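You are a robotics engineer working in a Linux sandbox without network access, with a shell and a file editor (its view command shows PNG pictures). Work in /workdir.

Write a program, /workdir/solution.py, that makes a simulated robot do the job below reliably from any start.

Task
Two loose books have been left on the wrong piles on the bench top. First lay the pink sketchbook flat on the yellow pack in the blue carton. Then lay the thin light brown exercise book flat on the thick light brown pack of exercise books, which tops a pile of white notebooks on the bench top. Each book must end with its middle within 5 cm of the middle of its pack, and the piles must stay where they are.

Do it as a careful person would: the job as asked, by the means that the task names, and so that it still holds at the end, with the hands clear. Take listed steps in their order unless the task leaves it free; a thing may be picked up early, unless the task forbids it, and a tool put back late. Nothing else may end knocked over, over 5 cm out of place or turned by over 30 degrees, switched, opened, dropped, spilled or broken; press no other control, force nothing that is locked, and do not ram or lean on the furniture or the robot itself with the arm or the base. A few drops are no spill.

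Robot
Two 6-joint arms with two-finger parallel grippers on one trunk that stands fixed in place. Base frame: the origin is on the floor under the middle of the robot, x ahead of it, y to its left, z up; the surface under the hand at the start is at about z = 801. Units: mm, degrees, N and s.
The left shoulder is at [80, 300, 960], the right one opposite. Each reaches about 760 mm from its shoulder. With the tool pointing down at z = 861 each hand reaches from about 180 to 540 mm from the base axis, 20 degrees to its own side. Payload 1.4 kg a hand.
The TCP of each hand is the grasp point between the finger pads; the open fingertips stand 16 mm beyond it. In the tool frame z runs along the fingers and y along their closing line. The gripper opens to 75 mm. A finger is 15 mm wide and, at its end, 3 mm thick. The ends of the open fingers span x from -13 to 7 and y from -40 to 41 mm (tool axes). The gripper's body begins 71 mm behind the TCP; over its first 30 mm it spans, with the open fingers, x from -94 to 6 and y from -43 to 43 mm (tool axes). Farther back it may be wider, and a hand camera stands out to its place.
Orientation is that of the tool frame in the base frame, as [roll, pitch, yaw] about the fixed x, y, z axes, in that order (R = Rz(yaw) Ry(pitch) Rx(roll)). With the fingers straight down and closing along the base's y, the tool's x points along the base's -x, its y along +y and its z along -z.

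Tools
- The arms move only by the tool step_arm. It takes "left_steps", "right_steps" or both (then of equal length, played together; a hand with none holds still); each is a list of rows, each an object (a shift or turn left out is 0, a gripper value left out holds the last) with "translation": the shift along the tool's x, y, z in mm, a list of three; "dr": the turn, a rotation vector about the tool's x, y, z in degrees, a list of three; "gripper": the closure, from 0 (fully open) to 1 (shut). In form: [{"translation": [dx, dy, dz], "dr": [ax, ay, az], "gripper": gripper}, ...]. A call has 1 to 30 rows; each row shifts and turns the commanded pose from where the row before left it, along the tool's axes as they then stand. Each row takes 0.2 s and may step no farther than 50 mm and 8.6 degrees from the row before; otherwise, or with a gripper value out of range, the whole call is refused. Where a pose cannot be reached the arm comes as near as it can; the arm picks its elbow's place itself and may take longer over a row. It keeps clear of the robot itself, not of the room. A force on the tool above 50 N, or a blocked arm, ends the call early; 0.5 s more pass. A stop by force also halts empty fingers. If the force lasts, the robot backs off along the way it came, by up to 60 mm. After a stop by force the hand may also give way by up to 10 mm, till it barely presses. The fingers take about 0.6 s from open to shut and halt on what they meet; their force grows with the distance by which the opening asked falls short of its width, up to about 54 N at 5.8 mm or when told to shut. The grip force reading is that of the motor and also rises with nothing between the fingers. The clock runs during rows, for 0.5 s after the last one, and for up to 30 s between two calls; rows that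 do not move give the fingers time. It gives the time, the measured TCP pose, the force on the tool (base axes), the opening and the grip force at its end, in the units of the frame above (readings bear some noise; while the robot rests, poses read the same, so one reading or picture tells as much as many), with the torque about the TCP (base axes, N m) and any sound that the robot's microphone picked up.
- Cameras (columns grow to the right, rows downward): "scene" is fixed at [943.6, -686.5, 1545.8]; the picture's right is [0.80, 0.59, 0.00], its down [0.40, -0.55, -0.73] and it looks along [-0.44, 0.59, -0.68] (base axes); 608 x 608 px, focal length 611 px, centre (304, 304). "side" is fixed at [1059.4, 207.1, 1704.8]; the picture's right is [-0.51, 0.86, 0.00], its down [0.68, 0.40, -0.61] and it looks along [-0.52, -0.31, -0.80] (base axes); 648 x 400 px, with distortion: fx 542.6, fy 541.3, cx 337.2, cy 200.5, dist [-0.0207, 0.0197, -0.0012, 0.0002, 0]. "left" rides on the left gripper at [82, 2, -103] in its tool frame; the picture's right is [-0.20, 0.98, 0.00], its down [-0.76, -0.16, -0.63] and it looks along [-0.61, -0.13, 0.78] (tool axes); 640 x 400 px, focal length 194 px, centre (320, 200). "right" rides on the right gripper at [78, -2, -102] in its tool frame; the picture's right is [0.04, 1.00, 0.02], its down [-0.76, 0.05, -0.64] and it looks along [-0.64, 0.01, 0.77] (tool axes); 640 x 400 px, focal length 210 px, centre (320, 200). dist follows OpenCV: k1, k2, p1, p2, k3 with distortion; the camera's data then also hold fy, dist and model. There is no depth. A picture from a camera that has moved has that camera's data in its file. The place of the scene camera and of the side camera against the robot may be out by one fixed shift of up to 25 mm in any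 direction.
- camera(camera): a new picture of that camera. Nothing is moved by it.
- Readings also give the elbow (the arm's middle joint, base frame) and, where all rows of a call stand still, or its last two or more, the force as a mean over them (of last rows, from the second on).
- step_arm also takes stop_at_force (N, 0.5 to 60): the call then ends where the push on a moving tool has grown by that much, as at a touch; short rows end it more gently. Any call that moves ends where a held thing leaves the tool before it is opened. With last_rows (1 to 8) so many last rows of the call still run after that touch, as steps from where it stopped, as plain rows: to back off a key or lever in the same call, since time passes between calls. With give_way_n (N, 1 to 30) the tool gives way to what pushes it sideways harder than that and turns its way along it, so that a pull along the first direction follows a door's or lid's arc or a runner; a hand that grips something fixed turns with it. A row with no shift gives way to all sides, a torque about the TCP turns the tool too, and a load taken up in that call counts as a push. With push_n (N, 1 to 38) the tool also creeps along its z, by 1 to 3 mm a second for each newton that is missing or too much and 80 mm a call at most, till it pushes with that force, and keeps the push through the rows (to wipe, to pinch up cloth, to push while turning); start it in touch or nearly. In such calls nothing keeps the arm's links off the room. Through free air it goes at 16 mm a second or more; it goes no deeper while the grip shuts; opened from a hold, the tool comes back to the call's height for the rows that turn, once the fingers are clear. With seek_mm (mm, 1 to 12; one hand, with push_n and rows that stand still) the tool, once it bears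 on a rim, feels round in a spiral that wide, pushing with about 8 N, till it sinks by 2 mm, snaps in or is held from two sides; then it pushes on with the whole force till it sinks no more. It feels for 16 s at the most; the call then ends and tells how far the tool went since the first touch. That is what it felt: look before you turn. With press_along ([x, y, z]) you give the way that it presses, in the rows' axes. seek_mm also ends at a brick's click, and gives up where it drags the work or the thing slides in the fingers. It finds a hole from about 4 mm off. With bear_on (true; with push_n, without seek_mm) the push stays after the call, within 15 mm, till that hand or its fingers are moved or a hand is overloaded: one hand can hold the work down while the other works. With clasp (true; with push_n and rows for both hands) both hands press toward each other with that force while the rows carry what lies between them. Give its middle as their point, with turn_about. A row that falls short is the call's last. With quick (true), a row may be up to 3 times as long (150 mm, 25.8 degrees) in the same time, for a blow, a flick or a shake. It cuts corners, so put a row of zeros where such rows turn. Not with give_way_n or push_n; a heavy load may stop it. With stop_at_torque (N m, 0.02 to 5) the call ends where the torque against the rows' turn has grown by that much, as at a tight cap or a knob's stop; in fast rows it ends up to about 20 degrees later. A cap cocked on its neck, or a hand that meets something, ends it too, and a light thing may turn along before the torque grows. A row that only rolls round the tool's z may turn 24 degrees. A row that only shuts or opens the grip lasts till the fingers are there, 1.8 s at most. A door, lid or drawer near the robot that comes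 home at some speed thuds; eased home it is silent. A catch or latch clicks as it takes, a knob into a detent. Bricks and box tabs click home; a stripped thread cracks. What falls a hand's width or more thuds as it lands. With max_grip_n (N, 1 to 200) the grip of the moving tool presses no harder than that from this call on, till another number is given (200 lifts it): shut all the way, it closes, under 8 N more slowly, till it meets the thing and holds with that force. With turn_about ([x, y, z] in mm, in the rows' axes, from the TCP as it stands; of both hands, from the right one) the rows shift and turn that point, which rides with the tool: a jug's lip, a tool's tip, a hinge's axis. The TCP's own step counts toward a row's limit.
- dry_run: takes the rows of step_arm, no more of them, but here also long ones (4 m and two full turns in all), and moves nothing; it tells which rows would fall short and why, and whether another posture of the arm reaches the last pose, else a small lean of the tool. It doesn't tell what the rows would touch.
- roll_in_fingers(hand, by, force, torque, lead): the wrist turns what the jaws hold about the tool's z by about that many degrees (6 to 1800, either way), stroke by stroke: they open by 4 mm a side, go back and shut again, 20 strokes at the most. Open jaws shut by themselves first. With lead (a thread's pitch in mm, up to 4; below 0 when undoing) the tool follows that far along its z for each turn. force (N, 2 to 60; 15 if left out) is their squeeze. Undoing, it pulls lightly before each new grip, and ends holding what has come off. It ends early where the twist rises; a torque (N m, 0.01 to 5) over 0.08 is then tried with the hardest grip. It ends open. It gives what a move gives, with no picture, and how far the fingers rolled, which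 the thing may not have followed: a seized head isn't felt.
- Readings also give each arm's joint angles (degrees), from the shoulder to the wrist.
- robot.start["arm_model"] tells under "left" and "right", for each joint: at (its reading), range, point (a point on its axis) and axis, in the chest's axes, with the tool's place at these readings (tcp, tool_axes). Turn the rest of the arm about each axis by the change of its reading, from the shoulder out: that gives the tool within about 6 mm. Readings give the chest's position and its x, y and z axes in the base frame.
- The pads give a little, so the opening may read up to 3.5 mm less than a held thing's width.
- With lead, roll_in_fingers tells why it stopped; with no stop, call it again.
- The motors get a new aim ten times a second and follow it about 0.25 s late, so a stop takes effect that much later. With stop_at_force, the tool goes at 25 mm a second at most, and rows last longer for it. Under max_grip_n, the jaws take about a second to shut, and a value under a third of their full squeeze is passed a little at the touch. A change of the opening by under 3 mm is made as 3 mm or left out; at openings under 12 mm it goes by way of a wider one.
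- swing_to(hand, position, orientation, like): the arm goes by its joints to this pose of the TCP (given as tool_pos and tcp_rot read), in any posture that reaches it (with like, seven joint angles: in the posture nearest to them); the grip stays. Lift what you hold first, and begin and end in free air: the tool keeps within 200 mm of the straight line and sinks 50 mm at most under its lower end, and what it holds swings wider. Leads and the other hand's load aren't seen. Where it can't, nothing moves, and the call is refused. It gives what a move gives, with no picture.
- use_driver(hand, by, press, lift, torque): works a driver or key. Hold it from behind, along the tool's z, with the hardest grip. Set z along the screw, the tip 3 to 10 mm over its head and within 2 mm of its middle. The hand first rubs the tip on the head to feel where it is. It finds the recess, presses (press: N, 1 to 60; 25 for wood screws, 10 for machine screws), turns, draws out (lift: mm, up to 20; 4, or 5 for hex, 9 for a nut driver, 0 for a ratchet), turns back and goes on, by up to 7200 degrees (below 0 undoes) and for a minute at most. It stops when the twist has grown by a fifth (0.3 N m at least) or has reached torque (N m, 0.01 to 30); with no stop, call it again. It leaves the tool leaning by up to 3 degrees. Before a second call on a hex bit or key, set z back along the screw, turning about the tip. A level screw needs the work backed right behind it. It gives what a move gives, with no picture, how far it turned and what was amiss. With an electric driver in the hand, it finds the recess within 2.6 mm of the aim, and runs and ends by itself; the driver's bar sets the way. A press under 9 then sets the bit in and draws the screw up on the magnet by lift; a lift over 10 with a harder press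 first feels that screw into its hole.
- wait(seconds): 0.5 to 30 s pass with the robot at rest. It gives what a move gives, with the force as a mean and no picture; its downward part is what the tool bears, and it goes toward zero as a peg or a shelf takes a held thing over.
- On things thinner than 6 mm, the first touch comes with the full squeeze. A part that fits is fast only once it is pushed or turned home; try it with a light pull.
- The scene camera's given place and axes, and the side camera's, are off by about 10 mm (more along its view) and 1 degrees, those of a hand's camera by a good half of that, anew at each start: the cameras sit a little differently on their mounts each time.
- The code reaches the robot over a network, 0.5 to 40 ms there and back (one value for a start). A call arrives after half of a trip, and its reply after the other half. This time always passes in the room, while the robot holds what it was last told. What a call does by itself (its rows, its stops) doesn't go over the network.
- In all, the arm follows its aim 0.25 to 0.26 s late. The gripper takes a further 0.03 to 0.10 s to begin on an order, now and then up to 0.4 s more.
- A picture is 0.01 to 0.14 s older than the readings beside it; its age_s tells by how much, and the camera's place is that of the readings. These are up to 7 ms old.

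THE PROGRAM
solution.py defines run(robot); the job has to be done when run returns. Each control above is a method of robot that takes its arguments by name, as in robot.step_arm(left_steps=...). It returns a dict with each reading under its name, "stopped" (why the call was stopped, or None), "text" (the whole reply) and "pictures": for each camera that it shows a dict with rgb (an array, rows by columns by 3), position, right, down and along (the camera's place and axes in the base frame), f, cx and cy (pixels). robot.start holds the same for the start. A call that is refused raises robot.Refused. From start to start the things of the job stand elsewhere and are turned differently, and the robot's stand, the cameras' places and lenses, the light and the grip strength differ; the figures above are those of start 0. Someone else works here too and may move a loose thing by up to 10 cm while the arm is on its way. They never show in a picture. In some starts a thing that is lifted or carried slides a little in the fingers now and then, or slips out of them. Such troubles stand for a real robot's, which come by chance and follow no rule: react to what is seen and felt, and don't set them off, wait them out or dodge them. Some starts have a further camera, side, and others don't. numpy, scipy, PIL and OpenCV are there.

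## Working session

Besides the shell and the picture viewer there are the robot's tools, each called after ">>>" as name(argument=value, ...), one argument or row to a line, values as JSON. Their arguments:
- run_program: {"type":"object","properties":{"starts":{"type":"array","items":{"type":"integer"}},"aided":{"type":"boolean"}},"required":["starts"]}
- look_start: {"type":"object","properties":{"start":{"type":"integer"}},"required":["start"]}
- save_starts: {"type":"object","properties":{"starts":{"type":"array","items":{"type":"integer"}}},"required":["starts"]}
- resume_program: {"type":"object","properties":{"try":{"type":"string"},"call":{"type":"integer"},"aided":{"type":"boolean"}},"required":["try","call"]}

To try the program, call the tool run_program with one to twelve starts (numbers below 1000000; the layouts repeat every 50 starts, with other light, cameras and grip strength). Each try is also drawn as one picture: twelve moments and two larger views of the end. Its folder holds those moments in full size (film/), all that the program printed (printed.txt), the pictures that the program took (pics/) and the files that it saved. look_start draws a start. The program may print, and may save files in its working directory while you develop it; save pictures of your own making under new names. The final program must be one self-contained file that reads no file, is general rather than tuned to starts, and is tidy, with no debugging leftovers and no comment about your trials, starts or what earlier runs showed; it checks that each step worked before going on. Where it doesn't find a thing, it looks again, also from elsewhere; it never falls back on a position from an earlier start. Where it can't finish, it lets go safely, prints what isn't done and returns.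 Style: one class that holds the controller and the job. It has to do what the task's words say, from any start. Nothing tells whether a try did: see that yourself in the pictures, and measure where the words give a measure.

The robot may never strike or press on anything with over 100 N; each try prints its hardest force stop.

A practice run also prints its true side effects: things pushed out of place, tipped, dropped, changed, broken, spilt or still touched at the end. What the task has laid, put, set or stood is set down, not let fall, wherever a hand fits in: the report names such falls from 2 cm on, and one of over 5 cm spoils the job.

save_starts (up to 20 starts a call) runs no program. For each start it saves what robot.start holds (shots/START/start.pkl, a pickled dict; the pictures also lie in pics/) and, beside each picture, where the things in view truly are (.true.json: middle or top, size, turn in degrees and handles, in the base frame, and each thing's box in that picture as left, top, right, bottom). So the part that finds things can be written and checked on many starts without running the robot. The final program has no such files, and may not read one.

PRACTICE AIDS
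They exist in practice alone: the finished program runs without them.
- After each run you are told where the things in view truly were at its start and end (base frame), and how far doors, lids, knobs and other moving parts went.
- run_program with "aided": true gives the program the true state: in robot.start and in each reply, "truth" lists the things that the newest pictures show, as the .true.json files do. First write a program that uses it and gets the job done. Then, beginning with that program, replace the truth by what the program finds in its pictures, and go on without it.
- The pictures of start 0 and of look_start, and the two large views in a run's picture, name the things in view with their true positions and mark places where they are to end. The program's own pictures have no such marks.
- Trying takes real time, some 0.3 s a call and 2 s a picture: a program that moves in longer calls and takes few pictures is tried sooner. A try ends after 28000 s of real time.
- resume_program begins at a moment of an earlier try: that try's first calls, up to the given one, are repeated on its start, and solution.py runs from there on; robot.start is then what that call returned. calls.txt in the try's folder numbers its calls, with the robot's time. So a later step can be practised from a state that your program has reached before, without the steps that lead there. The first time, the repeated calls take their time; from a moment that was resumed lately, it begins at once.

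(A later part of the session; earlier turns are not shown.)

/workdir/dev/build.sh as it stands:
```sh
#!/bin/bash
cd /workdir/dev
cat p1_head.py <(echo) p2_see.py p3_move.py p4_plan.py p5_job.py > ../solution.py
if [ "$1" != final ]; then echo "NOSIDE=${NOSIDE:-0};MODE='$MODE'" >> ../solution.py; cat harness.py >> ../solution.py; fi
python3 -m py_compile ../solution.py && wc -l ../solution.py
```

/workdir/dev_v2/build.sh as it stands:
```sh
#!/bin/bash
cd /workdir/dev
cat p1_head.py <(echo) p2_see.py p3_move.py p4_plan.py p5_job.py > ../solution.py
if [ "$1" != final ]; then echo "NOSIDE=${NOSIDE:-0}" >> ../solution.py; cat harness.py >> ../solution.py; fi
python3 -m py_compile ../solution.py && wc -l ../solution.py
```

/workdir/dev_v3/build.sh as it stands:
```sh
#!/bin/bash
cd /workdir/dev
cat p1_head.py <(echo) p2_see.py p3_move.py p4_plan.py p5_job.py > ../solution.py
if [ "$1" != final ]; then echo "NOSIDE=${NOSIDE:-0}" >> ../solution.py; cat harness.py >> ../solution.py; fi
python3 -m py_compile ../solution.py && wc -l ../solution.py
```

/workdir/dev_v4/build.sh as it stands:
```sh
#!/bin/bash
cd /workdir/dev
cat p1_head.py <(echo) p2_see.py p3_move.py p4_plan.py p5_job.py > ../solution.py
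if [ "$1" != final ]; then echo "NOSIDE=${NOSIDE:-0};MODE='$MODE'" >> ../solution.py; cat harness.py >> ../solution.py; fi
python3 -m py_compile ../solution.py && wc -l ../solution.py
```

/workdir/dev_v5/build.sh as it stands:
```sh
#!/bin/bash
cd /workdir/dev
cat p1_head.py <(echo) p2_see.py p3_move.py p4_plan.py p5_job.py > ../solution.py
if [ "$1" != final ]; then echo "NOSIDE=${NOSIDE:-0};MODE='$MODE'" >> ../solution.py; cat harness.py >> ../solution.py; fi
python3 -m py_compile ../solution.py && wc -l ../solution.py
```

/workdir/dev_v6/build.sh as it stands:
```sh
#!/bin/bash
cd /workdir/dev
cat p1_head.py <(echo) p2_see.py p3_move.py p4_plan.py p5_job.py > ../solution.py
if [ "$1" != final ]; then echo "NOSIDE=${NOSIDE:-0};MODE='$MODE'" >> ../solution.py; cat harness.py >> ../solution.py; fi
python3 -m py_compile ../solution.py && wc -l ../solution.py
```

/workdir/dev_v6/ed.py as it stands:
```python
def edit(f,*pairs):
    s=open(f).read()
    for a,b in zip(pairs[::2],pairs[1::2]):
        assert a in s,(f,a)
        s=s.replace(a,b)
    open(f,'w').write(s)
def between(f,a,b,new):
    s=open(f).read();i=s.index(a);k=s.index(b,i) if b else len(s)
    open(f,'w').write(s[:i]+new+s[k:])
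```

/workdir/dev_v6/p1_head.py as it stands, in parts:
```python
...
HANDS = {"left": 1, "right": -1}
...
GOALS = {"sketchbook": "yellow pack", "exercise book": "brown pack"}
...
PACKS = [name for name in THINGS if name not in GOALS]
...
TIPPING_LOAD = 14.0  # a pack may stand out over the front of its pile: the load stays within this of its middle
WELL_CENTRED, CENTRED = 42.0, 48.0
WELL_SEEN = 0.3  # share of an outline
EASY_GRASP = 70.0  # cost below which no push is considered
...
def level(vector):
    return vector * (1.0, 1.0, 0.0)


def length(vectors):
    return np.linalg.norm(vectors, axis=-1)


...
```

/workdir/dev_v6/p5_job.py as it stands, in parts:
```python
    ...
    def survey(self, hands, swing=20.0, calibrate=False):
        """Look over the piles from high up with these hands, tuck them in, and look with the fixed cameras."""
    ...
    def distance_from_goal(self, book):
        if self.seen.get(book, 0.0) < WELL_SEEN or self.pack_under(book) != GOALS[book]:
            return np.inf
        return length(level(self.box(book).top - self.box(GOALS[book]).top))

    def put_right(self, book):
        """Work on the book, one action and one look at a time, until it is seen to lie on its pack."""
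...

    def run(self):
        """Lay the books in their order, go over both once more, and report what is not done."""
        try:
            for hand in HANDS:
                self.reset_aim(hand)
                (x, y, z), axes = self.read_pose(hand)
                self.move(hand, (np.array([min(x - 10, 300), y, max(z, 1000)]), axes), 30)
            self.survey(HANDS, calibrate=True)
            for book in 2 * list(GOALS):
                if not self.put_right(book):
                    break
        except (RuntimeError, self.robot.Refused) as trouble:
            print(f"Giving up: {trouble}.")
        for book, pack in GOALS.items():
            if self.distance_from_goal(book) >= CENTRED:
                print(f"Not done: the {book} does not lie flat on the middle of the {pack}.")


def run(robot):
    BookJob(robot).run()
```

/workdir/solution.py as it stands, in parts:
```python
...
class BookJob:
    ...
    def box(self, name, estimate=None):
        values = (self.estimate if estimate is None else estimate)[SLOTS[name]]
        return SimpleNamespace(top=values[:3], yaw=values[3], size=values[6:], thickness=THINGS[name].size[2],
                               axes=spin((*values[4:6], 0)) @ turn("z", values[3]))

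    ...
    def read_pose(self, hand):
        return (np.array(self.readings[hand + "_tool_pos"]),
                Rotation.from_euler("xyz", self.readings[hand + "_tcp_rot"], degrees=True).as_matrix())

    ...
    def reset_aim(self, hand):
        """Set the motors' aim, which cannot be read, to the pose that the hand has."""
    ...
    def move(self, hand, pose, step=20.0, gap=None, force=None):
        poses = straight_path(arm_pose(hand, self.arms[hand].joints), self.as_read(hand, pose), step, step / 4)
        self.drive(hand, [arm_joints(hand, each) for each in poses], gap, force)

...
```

>>> run_program(
  starts=[40000,41003,42007,43016,44024,45025,46035,47036,48037,49039],
)

```text
start 40000: the program ran to its end; ended at 90 s after 56 calls; force stops 0; side effects: none; picture: runs/028_start40000/film.png
truly, at the start (base frame, mm): sketchbook middle [675.0, -92.0, 916.0], turned -164.0 degrees; small notebook pack of five middle [613.0, 156.0, 934.0], turned -89.0 degrees; exercise book middle [663.0, -374.0, 904.0], turned -90.0 degrees; exercise book pack of six middle [696.0, -133.0, 891.0], turned -164.0 degrees; display carton middle [598.0, 171.0, 854.0], turned -90.0 degrees; small notebook pack of five middle [606.0, 172.0, 824.0], turned 87.0 degrees; small notebook pack of five middle [613.0, 156.0, 900.0], turned -90.0 degrees; small notebook pack of five middle [616.0, 156.0, 862.0], turned -89.0 degrees; bench basket pull handle middle [676.0, 366.0, 1027.0], turned to -0.0 degrees (shut 0.0, open 140.0); small notebook pack of five middle [708.0, -374.0, 886.0], turned -90.0 degrees; notebook pack of five middle [728.0, -374.0, 854.0], turned -90.0 degrees; notebook pack of five middle [728.0, -374.0, 819.0], turned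 -90.0 degrees; notebook pack of five middle [727.0, -104.0, 854.0], turned -2.0 degrees; notebook pack of five middle [727.0, -104.0, 819.0], turned -2.0 degrees; bench basket front left wheel middle [780.0, 218.0, 832.0], turned to 0.0 degrees (shut 0.0, open 360.0); bench basket front right wheel middle [781.0, 514.0, 832.0], turned to 0.0 degrees (shut 0.0, open 360.0)
truly, at the end (base frame, mm): sketchbook middle [603.0, 160.0, 953.0], turned 146.0 degrees; small notebook pack of five middle [613.0, 156.0, 934.0], turned -89.0 degrees; exercise book middle [681.0, -133.0, 914.0], turned -80.0 degrees; exercise book pack of six middle [696.0, -133.0, 891.0], turned -164.0 degrees
truly, parts that move: bench basket pull handle turns from 0 (shut) to 140 (open) degrees: -0 at the start, -0 to -0 on the way, -0 at the end; bench basket front left wheel turns from 0 (shut) to 360 (open) degrees: 0 at the start, 0 to 0 on the way, 0 at the end; bench basket front right wheel turns from 0 (shut) to 360 (open) degrees: 0 at the start, 0 to 0 on the way, 0 at the end; bench basket front handle turns from 0 (shut) to 92 (open) degrees: -0 at the start, -0 to -0 on the way, -0 at the end
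pinch:sk lay:sk pinch:ex lay:ex [10, 17]

start 41003: the program ran to its end; ended at 86 s after 55 calls; force stops 0; side effects: none; picture: runs/028_start41003/film.png
truly, at the start (base frame, mm): sketchbook middle [631.0, 31.0, 919.0], turned -157.0 degrees; small notebook pack of five middle [552.0, 260.0, 937.0], turned -88.0 degrees; exercise book middle [635.0, -281.0, 907.0], turned -88.0 degrees; exercise book pack of six middle [657.0, -7.0, 894.0], turned -157.0 degrees; small notebook pack of five middle [552.0, 260.0, 903.0], turned -89.0 degrees; small notebook pack of five middle [555.0, 260.0, 865.0], turned -88.0 degrees; display carton middle [551.0, 262.0, 857.0], turned -88.0 degrees; small notebook pack of five middle [550.0, 259.0, 827.0], turned 89.0 degrees; small notebook pack of five middle [680.0, -279.0, 889.0], turned -88.0 degrees; notebook pack of five middle [700.0, -278.0, 857.0], turned -88.0 degrees; notebook pack of five middle [700.0, -278.0, 822.0], turned -88.0 degrees; rubber stamp middle [646.0, -569.0, 843.0], turned -43.0 degrees; bench basket pull handle middle [622.0, 459.0, 1030.0], turned to -0.0 degrees (shut 0.0, open 140.0); bench basket front left wheel middle [732.0, 315.0, 835.0], turned to 0.0 degrees (shut 0.0, open 360.0); notebook pack of five middle [692.0, 14.0, 857.0], turned 5.0 degrees; notebook pack of five middle [692.0, 14.0, 822.0], turned 5.0 degrees
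truly, at the end (base frame, mm): sketchbook middle [521.0, 257.0, 956.0], turned -138.0 degrees; small notebook pack of five middle [552.0, 260.0, 937.0], turned -88.0 degrees; exercise book middle [634.0, -14.0, 917.0], turned -68.0 degrees; exercise book pack of six middle [657.0, -7.0, 894.0], turned -157.0 degrees
truly, parts that move: bench basket pull handle turns from 0 (shut) to 140 (open) degrees: -0 at the start, -0 to -0 on the way, -0 at the end; bench basket front left wheel turns from 0 (shut) to 360 (open) degrees: 0 at the start, 0 to 0 on the way, 0 at the end; bench basket front handle turns from 0 (shut) to 92 (open) degrees: -0 at the start, -0 to -0 on the way, -0 at the end
pinch:sk lay:sk pinch:ex lay:ex [29, 21]

start 42007: the program ran to its end; ended at 92 s after 61 calls; force stops 0; side effects: none; picture: runs/028_start42007/film.png
truly, at the start (base frame, mm): sketchbook middle [631.0, -64.0, 912.0], turned -100.0 degrees; small notebook pack of five middle [595.0, 220.0, 930.0], turned -96.0 degrees; exercise book middle [613.0, -342.0, 900.0], turned -95.0 degrees; exercise book pack of six middle [677.0, -64.0, 887.0], turned -100.0 degrees; small notebook pack of five middle [658.0, -346.0, 882.0], turned -95.0 degrees; notebook pack of five middle [678.0, -348.0, 850.0], turned -95.0 degrees; notebook pack of five middle [678.0, -348.0, 815.0], turned -95.0 degrees; small notebook pack of five middle [595.0, 220.0, 896.0], turned -97.0 degrees; small notebook pack of five middle [598.0, 219.0, 858.0], turned -96.0 degrees; display carton middle [598.0, 207.0, 852.0], turned -95.0 degrees; notebook pack of five middle [711.0, -58.0, 850.0], turned 2.0 degrees; notebook pack of five middle [711.0, -58.0, 815.0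], turned 2.0 degrees; rubber stamp middle [673.0, -600.0, 836.0], turned -113.0 degrees; bench basket pull handle middle [693.0, 394.0, 1023.0], turned to -0.0 degrees (shut 0.0, open 140.0)
truly, at the end (base frame, mm): sketchbook middle [582.0, 206.0, 949.0], turned -54.0 degrees; small notebook pack of five middle [595.0, 220.0, 930.0], turned -96.0 degrees; exercise book middle [670.0, -101.0, 909.0], turned -49.0 degrees; exercise book pack of six middle [677.0, -64.0, 887.0], turned -100.0 degrees
truly, parts that move: bench basket pull handle turns from 0 (shut) to 140 (open) degrees: -0 at the start, -0 to -0 on the way, -0 at the end; bench basket front handle turns from 0 (shut) to 92 (open) degrees: -0 at the start, -0 to -0 on the way, -0 at the end; bench basket front left wheel turns from 0 (shut) to 360 (open) degrees: 0 at the start, 0 to 0 on the way, 0 at the end; scanner power switch turns from -9 (shut) to 9 (open) degrees: 9 at the start, 9 to 9 on the way, 9 at the end
pinch:sk lay:sk pinch:ex lay:ex [17, 39]

start 43016: the program ran to its end; ended at 123 s after 74 calls; force stops 0; side effects: none; picture: runs/028_start43016/film.png
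truly, at the start (base frame, mm): sketchbook middle [715.0, -71.0, 905.0], turned 57.0 degrees; small notebook pack of five middle [571.0, 182.0, 923.0], turned -83.0 degrees; exercise book middle [685.0, -351.0, 893.0], turned -86.0 degrees; exercise book pack of six middle [672.0, -54.0, 880.0], turned 57.0 degrees; small notebook pack of five middle [571.0, 182.0, 889.0], turned -84.0 degrees; small notebook pack of five middle [574.0, 183.0, 851.0], turned -83.0 degrees; small notebook pack of five middle [576.0, 187.0, 813.0], turned 92.0 degrees; display carton middle [581.0, 188.0, 841.0], turned -86.0 degrees; small notebook pack of five middle [730.0, -348.0, 875.0], turned -86.0 degrees; notebook pack of five middle [750.0, -347.0, 843.0], turned -86.0 degrees; notebook pack of five middle [750.0, -347.0, 808.0], turned -86.0 degrees; bench basket pull handle middle [644.0, 388.0, 1016.0], turned to -0.0 degrees (shut 0.0, open 140.0); notebook pack of five middle [723.0, -56.0, 843.0], turned 16.0 degrees; notebook pack of five middle [719.0, -52.0, 808.0], turned 15.0 degrees; rubber stamp middle [719.0, -595.0, 829.0], turned -102.0 degrees
truly, at the end (base frame, mm): sketchbook middle [560.0, 170.0, 942.0], turned 119.0 degrees; small notebook pack of five middle [571.0, 182.0, 923.0], turned -83.0 degrees; exercise book middle [658.0, -74.0, 903.0], turned -45.0 degrees; exercise book pack of six middle [672.0, -54.0, 880.0], turned 57.0 degrees
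truly, parts that move: bench basket pull handle turns from 0 (shut) to 140 (open) degrees: -0 at the start, -0 to -0 on the way, -0 at the end; bench basket front handle turns from 0 (shut) to 92 (open) degrees: -0 at the start, -0 to -0 on the way, -0 at the end; bench basket front left wheel turns from 0 (shut) to 360 (open) degrees: 0 at the start, 0 to 0 on the way, 0 at the end
push:sk pinch:sk lay:sk pinch:ex lay:ex [15, 23]

start 44024: the program ran to its end; ended at 137 s after 78 calls; force stops 0; side effects: none; picture: runs/028_start44024/film.png
truly, at the start (base frame, mm): sketchbook middle [709.0, 0.0, 916.0], turned 111.0 degrees; small notebook pack of five middle [591.0, 273.0, 934.0], turned -87.0 degrees; exercise book middle [680.0, -270.0, 904.0], turned -87.0 degrees; exercise book pack of six middle [670.0, -25.0, 891.0], turned 111.0 degrees; small notebook pack of five middle [579.0, 278.0, 824.0], turned 99.0 degrees; small notebook pack of five middle [591.0, 273.0, 900.0], turned -89.0 degrees; small notebook pack of five middle [594.0, 273.0, 862.0], turned -87.0 degrees; display carton middle [591.0, 272.0, 856.0], turned -87.0 degrees; small notebook pack of five middle [725.0, -268.0, 886.0], turned -87.0 degrees; notebook pack of five middle [745.0, -267.0, 854.0], turned -87.0 degrees; notebook pack of five middle [745.0, -267.0, 819.0], turned -87.0 degrees; bench basket pull handle middle [660.0, 470.0, 1027.0], turned to -0.0 degrees (shut 0.0, open 140.0)
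truly, at the end (base frame, mm): sketchbook middle [583.0, 281.0, 953.0], turned 66.0 degrees; small notebook pack of five middle [591.0, 273.0, 934.0], turned -87.0 degrees; exercise book middle [648.0, -3.0, 914.0], turned -96.0 degrees; exercise book pack of six middle [670.0, -25.0, 891.0], turned 111.0 degrees
truly, parts that move: bench basket pull handle turns from 0 (shut) to 140 (open) degrees: -0 at the start, -0 to -0 on the way, -0 at the end; bench basket front left wheel turns from 0 (shut) to 360 (open) degrees: 0 at the start, 0 to 0 on the way, 0 at the end; bench basket front handle turns from 0 (shut) to 92 (open) degrees: -0 at the start, -0 to -0 on the way, -0 at the end; bench basket front right wheel turns from 0 (shut) to 360 (open) degrees: 0 at the start, 0 to 0 on the way, 0 at the end
push:sk pinch:sk lay:sk pinch:ex lay:ex [9, 31]

start 45025: the program ran to its end; ended at 122 s after 74 calls; force stops 0; side effects: none; picture: runs/028_start45025/film.png
truly, at the start (base frame, mm): sketchbook middle [706.0, -98.0, 917.0], turned 72.0 degrees; small notebook pack of five middle [627.0, 178.0, 935.0], turned -94.0 degrees; exercise book middle [653.0, -363.0, 905.0], turned -94.0 degrees; exercise book pack of six middle [661.0, -92.0, 893.0], turned 72.0 degrees; display carton middle [624.0, 185.0, 854.0], turned -94.0 degrees; small notebook pack of five middle [627.0, 178.0, 901.0], turned -96.0 degrees; small notebook pack of five middle [623.0, 184.0, 825.0], turned 91.0 degrees; small notebook pack of five middle [630.0, 178.0, 863.0], turned -95.0 degrees; small notebook pack of five middle [698.0, -366.0, 888.0], turned -94.0 degrees; notebook pack of five middle [718.0, -367.0, 855.0], turned -94.0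 degrees; notebook pack of five middle [718.0, -367.0, 820.0], turned -94.0 degrees; bench basket pull handle middle [714.0, 374.0, 1028.0], turned to -0.0 degrees (shut 0.0, open 140.0); notebook pack of five middle [725.0, -81.0, 855.0], turned 13.0 degrees; notebook pack of five middle [725.0, -81.0, 820.0], turned 12.0 degrees; bench basket front left wheel middle [809.0, 220.0, 834.0], turned to 0.0 degrees (shut 0.0, open 360.0)
truly, at the end (base frame, mm): sketchbook middle [618.0, 164.0, 955.0], turned 120.0 degrees; small notebook pack of five middle [627.0, 178.0, 935.0], turned -94.0 degrees; exercise book middle [645.0, -122.0, 915.0], turned -34.0 degrees; exercise book pack of six middle [661.0, -93.0, 893.0], turned 72.0 degrees
truly, parts that move: bench basket pull handle turns from 0 (shut) to 140 (open) degrees: -0 at the start, -0 to -0 on the way, -0 at the end; bench basket front left wheel turns from 0 (shut) to 360 (open) degrees: 0 at the start, 0 to 0 on the way, 0 at the end; bench basket front handle turns from 0 (shut) to 92 (open) degrees: -0 at the start, -0 to -0 on the way, -0 at the end; scanner power switch turns from -9 (shut) to 9 (open) degrees: 9 at the start, 9 to 9 on the way, 9 at the end
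push:sk pinch:sk lay:sk pinch:ex lay:ex [16, 31]

start 46035: the program ran to its end; ended at 134 s after 76 calls; force stops 0; side effects: none; picture: runs/028_start46035/film.png
truly, at the start (base frame, mm): sketchbook middle [706.0, 25.0, 915.0], turned 106.0 degrees; small notebook pack of five middle [633.0, 303.0, 933.0], turned -95.0 degrees; exercise book middle [637.0, -248.0, 903.0], turned -97.0 degrees; exercise book pack of six middle [665.0, 4.0, 890.0], turned 106.0 degrees; small notebook pack of five middle [633.0, 303.0, 899.0], turned -96.0 degrees; small notebook pack of five middle [636.0, 302.0, 861.0], turned -95.0 degrees; display carton middle [636.0, 301.0, 852.0], turned -97.0 degrees; small notebook pack of five middle [682.0, -253.0, 885.0], turned -97.0 degrees; notebook pack of five middle [702.0, -255.0, 853.0], turned -97.0 degrees; notebook pack of five middle [702.0, -255.0, 818.0], turned -97.0 degrees; rubber stamp middle [613.0, -535.0, 839.0], turned -145.0 degrees; bench basket pull handle middle [735.0, 486.0, 1026.0], turned to -0.0 degrees (shut 0.0, open 140.0); marker pen middle [763.0, -468.0, 809.0], turned -65.0 degrees; bench basket front left wheel middle [822.0, 327.0, 831.0], turned to 0.0 degrees (shut 0.0, open 360.0); notebook pack of five middle [723.0, 15.0, 853.0], turned -18.0 degrees; notebook pack of five middle [723.0, 15.0, 818.0], turned -18.0 degrees
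truly, at the end (base frame, mm): sketchbook middle [633.0, 313.0, 952.0], turned 53.0 degrees; small notebook pack of five middle [633.0, 303.0, 933.0], turned -95.0 degrees; exercise book middle [655.0, 33.0, 912.0], turned -117.0 degrees; exercise book pack of six middle [665.0, 4.0, 890.0], turned 106.0 degrees
truly, parts that move: bench basket pull handle turns from 0 (shut) to 140 (open) degrees: -0 at the start, -0 to -0 on the way, -0 at the end; bench basket front left wheel turns from 0 (shut) to 360 (open) degrees: 0 at the start, 0 to 0 on the way, 0 at the end; bench basket front handle turns from 0 (shut) to 92 (open) degrees: -0 at the start, -0 to -0 on the way, -0 at the end; bench basket front right wheel turns from 0 (shut) to 360 (open) degrees: 0 at the start, 0 to 0 on the way, 0 at the end
push:sk pinch:sk lay:sk pinch:ex lay:ex [13, 32]

start 47036: the program ran to its end; ended at 84 s after 55 calls; force stops 0; side effects: none; picture: runs/028_start47036/film.png
truly, at the start (base frame, mm): sketchbook middle [753.0, 10.0, 906.0], turned -151.0 degrees; small notebook pack of five middle [642.0, 258.0, 924.0], turned -87.0 degrees; exercise book middle [757.0, -271.0, 894.0], turned -86.0 degrees; exercise book pack of six middle [782.0, -25.0, 882.0], turned -151.0 degrees; small notebook pack of five middle [642.0, 258.0, 890.0], turned -88.0 degrees; small notebook pack of five middle [645.0, 258.0, 852.0], turned -87.0 degrees; display carton middle [655.0, 268.0, 846.0], turned -86.0 degrees; bench basket pull handle middle [719.0, 468.0, 1017.0], turned to -0.0 degrees (shut 0.0, open 140.0); small notebook pack of five middle [802.0, -268.0, 877.0], turned -86.0 degrees; notebook pack of five middle [822.0, -267.0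, 844.0], turned -86.0 degrees; notebook pack of five middle [822.0, -267.0, 809.0], turned -86.0 degrees; bench basket front left wheel middle [833.0, 328.0, 823.0], turned to 0.0 degrees (shut 0.0, open 360.0)
truly, at the end (base frame, mm): sketchbook middle [614.0, 262.0, 944.0], turned -121.0 degrees; small notebook pack of five middle [642.0, 258.0, 924.0], turned -87.0 degrees; exercise book middle [768.0, -34.0, 904.0], turned -66.0 degrees; exercise book pack of six middle [782.0, -25.0, 882.0], turned -151.0 degrees
truly, parts that move: bench basket pull handle turns from 0 (shut) to 140 (open) degrees: -0 at the start, -0 to -0 on the way, -0 at the end; bench basket front left wheel turns from 0 (shut) to 360 (open) degrees: 0 at the start, 0 to 0 on the way, 0 at the end; bench basket front handle turns from 0 (shut) to 92 (open) degrees: -0 at the start, -0 to -0 on the way, -0 at the end; scanner power switch turns from -9 (shut) to 9 (open) degrees: 9 at the start, 9 to 9 on the way, 9 at the end
pinch:sk lay:sk pinch:ex lay:ex [28, 17]

start 48037: the program ran to its end; ended at 124 s after 76 calls; force stops 0; side effects: none; picture: runs/028_start48037/film.png
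truly, at the start (base frame, mm): sketchbook middle [699.0, 114.0, 917.0], turned 136.0 degrees; small notebook pack of five middle [582.0, 367.0, 936.0], turned -89.0 degrees; exercise book middle [665.0, -192.0, 906.0], turned -89.0 degrees; exercise book pack of six middle [674.0, 76.0, 893.0], turned 136.0 degrees; small notebook pack of five middle [582.0, 367.0, 902.0], turned -90.0 degrees; small notebook pack of five middle [585.0, 366.0, 864.0], turned -89.0 degrees; display carton middle [587.0, 352.0, 857.0], turned -89.0 degrees; rubber stamp middle [690.0, -446.0, 842.0], turned -125.0 degrees; small notebook pack of five middle [710.0, -191.0, 888.0], turned -89.0 degrees; notebook pack of five middle [730.0, -190.0, 855.0], turned -89.0 degrees; notebook pack of five middle [730.0, -190.0, 820.0], turned -89.0 degrees
truly, at the end (base frame, mm): sketchbook middle [571.0, 349.0, 955.0], turned -170.0 degrees; small notebook pack of five middle [582.0, 367.0, 935.0], turned -89.0 degrees; exercise book middle [655.0, 95.0, 915.0], turned -99.0 degrees; exercise book pack of six middle [674.0, 76.0, 893.0], turned 136.0 degrees
truly, parts that move: bench basket pull handle turns from 0 (shut) to 140 (open) degrees: -0 at the start, -0 to -0 on the way, -0 at the end; bench basket front left wheel turns from 0 (shut) to 360 (open) degrees: 0 at the start, 0 to 0 on the way, 0 at the end; bench basket front handle turns from 0 (shut) to 92 (open) degrees: -0 at the start, -0 to -0 on the way, -0 at the end
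push:sk pinch:sk lay:sk pinch:ex lay:ex [18, 29]

start 49039: the program ran to its end; ended at 87 s after 59 calls; force stops 0; side effects: none; picture: runs/028_start49039/film.png
truly, at the start (base frame, mm): sketchbook middle [594.0, -37.0, 908.0], turned -147.0 degrees; small notebook pack of five middle [536.0, 211.0, 926.0], turned 77.0 degrees; exercise book middle [543.0, -341.0, 896.0], turned -97.0 degrees; exercise book pack of six middle [626.0, -70.0, 883.0], turned -147.0 degrees; small notebook pack of five middle [587.0, -346.0, 878.0], turned -97.0 degrees; notebook pack of five middle [607.0, -349.0, 846.0], turned -97.0 degrees; notebook pack of five middle [607.0, -349.0, 811.0], turned -97.0 degrees; small notebook pack of five middle [533.0, 212.0, 854.0], turned 77.0 degrees; small notebook pack of five middle [536.0, 211.0, 892.0], turned 76.0 degrees; display carton middle [543.0, 208.0, 845.0], turned -97.0 degrees; small notebook pack of five middle [540.0, 202.0, 816.0], turned -98.0 degrees; rubber stamp middle [554.0, -592.0, 832.0], turned -45.0 degrees; notebook pack of five middle [647.0, -57.0, 846.0], turned 9.0 degrees; notebook pack of five middle [647.0, -57.0, 811.0], turned 9.0 degrees; bench basket pull handle middle [643.0, 392.0, 1019.0], turned to -0.0 degrees (shut 0.0, open 140.0); marker pen middle [692.0, -582.0, 802.0], turned -49.0 degrees
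truly, at the end (base frame, mm): sketchbook middle [515.0, 224.0, 945.0], turned -125.0 degrees; small notebook pack of five middle [536.0, 211.0, 926.0], turned 77.0 degrees; exercise book middle [607.0, -83.0, 906.0], turned -56.0 degrees; exercise book pack of six middle [626.0, -70.0, 883.0], turned -147.0 degrees
truly, parts that move: bench basket pull handle turns from 0 (shut) to 140 (open) degrees: -0 at the start, -0 to -0 on the way, -0 at the end; bench basket front handle turns from 0 (shut) to 92 (open) degrees: -0 at the start, -0 to -0 on the way, -0 at the end; bench basket front left wheel turns from 0 (shut) to 360 (open) degrees: 0 at the start, 0 to 0 on the way, 0 at the end
pinch:sk lay:sk pinch:ex lay:ex [27, 23]
```

```bash
cd /workdir/dev; python3 - <<'E'
import glob,json,collections,pickle
S=collections.defaultdict(collections.Counter)
def add(t):
    for x in t:
        if any(k in x['name'] for k in('book',)) and 'size' in x:S[x['name']][tuple(round(v) for v in x['size'])]+=1
for f in glob.glob('/workdir/shots/*/pics/*scene.true.json'):
    t=json.load(open(f));add(t if isinstance(t,list) else t.get('things',[]))
for f in glob.glob('/workdir/runs/02[135]_*/log.pkl'):
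    add(pickle.load(open(f,'rb'))[0][2].get('truth') or [])
for k,v in S.items():print(k,v.most_common(6))
E
./build.sh final; awk 'length>120 {print FNR": "length}' ../solution.py; grep -n "#" ../solution.py | cut -c1-170; grep -n -i -E "open\(|pickle|truth|debug|start [0-9]|trial|todo" ../solution.py
```

```text
sketchbook [((150, 200, 9), 57)]
small notebook pack of five [((150, 210, 38), 164), ((150, 210, 30), 114)]
exercise book [((181, 186, 6), 57)]
exercise book pack of six [((150, 210, 40), 57)]
notebook pack of five [((176, 250, 35), 199)]
1164 ../solution.py
20:# Things: colour, rough size (width, length, thickness) and rough height of the top over the bench, in mm.
31:SAG = {"sketchbook": 0.04, "exercise book": 0.3}  # slope of a book that is held 100 mm from its middle
32:BASKET_HANDLE = np.array([75.0, 90.0, 0.0])  # about where it hangs, from the middle of the yellow pack
34:STRAY_HEIGHTS = range(10, 161, 15)  # over the bench, where a lost book is looked for
37:# Ranges of hue (degrees) and saturation in the plane (log R/G, log B/G), taken against the room's grey.
45:# The estimate holds for each thing x, y, z, yaw, two tilts, width and length, and for each camera a shift and a turn.
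51:FLAT_DOUBT = (1.0, 0.2, 0.2)  # of the height and tilts of a book against the pack on which it lies
55:# Arm. Joints: swing, shoulder, elbow, wrist pitch, wrist yaw, roll.
63:JOINT_STIFFNESS = np.array([80.0, 80.0, 80.0, 10.0, 10.0, 10.0])  # N m per radian
64:JOINT_FRICTION = np.array([0.15, 0.7, 0.7, 0.4, 0.3, 0.3])  # degrees by which a joint trails its aim
66:TUCKED = (-40.0, 110.0, 70.0, 0.0, 0.0)  # postures, without the swing
68:PARKING_SWING = 50.0  # outward, out of the way of the other arm
70:# Gripper, in tool axes.
76:# Sections of the shut fingers, the body and the camera: z, least x, greatest x and greatest y.
87:# Handling, in mm, degrees and N.
88:BITE = 24.0  # how far the fingertips go in from a book's edge
90:GENTLE_SLOPE = 12.0  # of a book that rests on its far edge and does not slide
93:LEAST_ROOM = -2.0  # between the hand's generous outline and other things, where no roomier way is left
94:FINGER_ROOM = 14.0  # between the lower finger and the pack, as a book is set down
95:BOOK_ROOM = 28.0  # wished for between a laid book and anything higher
96:ROOM_FOR_EXERCISE_BOOK = 160.0  # wished for between the laid sketchbook and the middle of the brown pack
99:TIPPING_LOAD = 14.0  # a pack may stand out over the front of its pile: the load stays within this of its middle
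101:WELL_SEEN = 0.3  # share of an outline
102:EASY_GRASP = 70.0  # cost below which no push is considered
103:EASY_LAY = 10.0  # about the least that setting a book down costs
104:PLANNING_TIME = 300.0  # seconds after which the search for the next action ends
367:    # ---- the estimate ----
399:    # ---- seeing ----
692:    # ---- moving ----
780:    # ---- planning ----
978:    # ---- the job ----
```

```bash
cd /workdir/dev && python3 - <<'E'
from ed import *
between('p5_job.py',"    def run(self):","def run(robot):",'''    def report(self, first_places):
        """Tell how the books lie and what is not done."""
        for book, pack in GOALS.items():
            distance = self.distance_from_goal(book)
            if distance < CENTRED:
                print(f"The {book} lies flat on the {pack}, {distance:.0f} mm from its middle.")
            else:
                print(f"Not done: the {book} does not lie flat on the middle of the {pack}.")
        for pack, place in first_places.items():
            if length(level(self.box(pack).top - place)) > IN_PLACE:
                print(f"Not as asked: the {pack} has not stayed where it was.")

    def run(self):
        """Lay the books in their order, go over both once more, and report."""
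        first_places = {}
        try:
            for hand in HANDS:
                self.reset_aim(hand)
                (x, y, z), axes = self.read_pose(hand)
                self.move(hand, (np.array([min(x - 10, 300), y, max(z, 1000)]), axes), 30)
            self.survey(HANDS, calibrate=True)
            first_places = {pack: self.box(pack).top for pack in PACKS if pack in self.seen}
            for book in 2 * list(GOALS):
                if not self.put_right(book):
                    break
        except (RuntimeError, self.robot.Refused) as trouble:
            print(f"Giving up: {trouble}.")
        self.report(first_places)


''')
edit('p1_head.py',"WELL_CENTRED, CENTRED = 42.0, 48.0\n","WELL_CENTRED, CENTRED = 42.0, 48.0  # of a book on its pack\nIN_PLACE = 25.0  # of a pack, from where it was first seen\n")
E
./build.sh final; tail -42 ../solution.py; rm -rf ../dev_v7; cp -r . ../dev_v7
```

```text
1177 ../solution.py
                    self.push(book, stroke)
                elif self.pinch(book, grasp):
                    self.lay(book, grasp)
            except RuntimeError as trouble:
                print(f"Starting over: {trouble}.")
                self.get_free(hand)
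            self.withdraw(hand)
            self.survey([hand])
        return self.distance_from_goal(book) < CENTRED

    def report(self, first_places):
        """Tell how the books lie and what is not done."""
        for book, pack in GOALS.items():
            distance = self.distance_from_goal(book)
            if distance < CENTRED:
                print(f"The {book} lies flat on the {pack}, {distance:.0f} mm from its middle.")
            else:
                print(f"Not done: the {book} does not lie flat on the middle of the {pack}.")
        for pack, place in first_places.items():
            if length(level(self.box(pack).top - place)) > IN_PLACE:
                print(f"Not as asked: the {pack} has not stayed where it was.")

    def run(self):
        """Lay the books in their order, go over both once more, and report."""
        first_places = {}
        try:
            for hand in HANDS:
                self.reset_aim(hand)
                (x, y, z), axes = self.read_pose(hand)
                self.move(hand, (np.array([min(x - 10, 300), y, max(z, 1000)]), axes), 30)
            self.survey(HANDS, calibrate=True)
            first_places = {pack: self.box(pack).top for pack in PACKS if pack in self.seen}
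            for book in 2 * list(GOALS):
                if not self.put_right(book):
                    break
        except (RuntimeError, self.robot.Refused) as trouble:
            print(f"Giving up: {trouble}.")
        self.report(first_places)


def run(robot):
    BookJob(robot).run()
```

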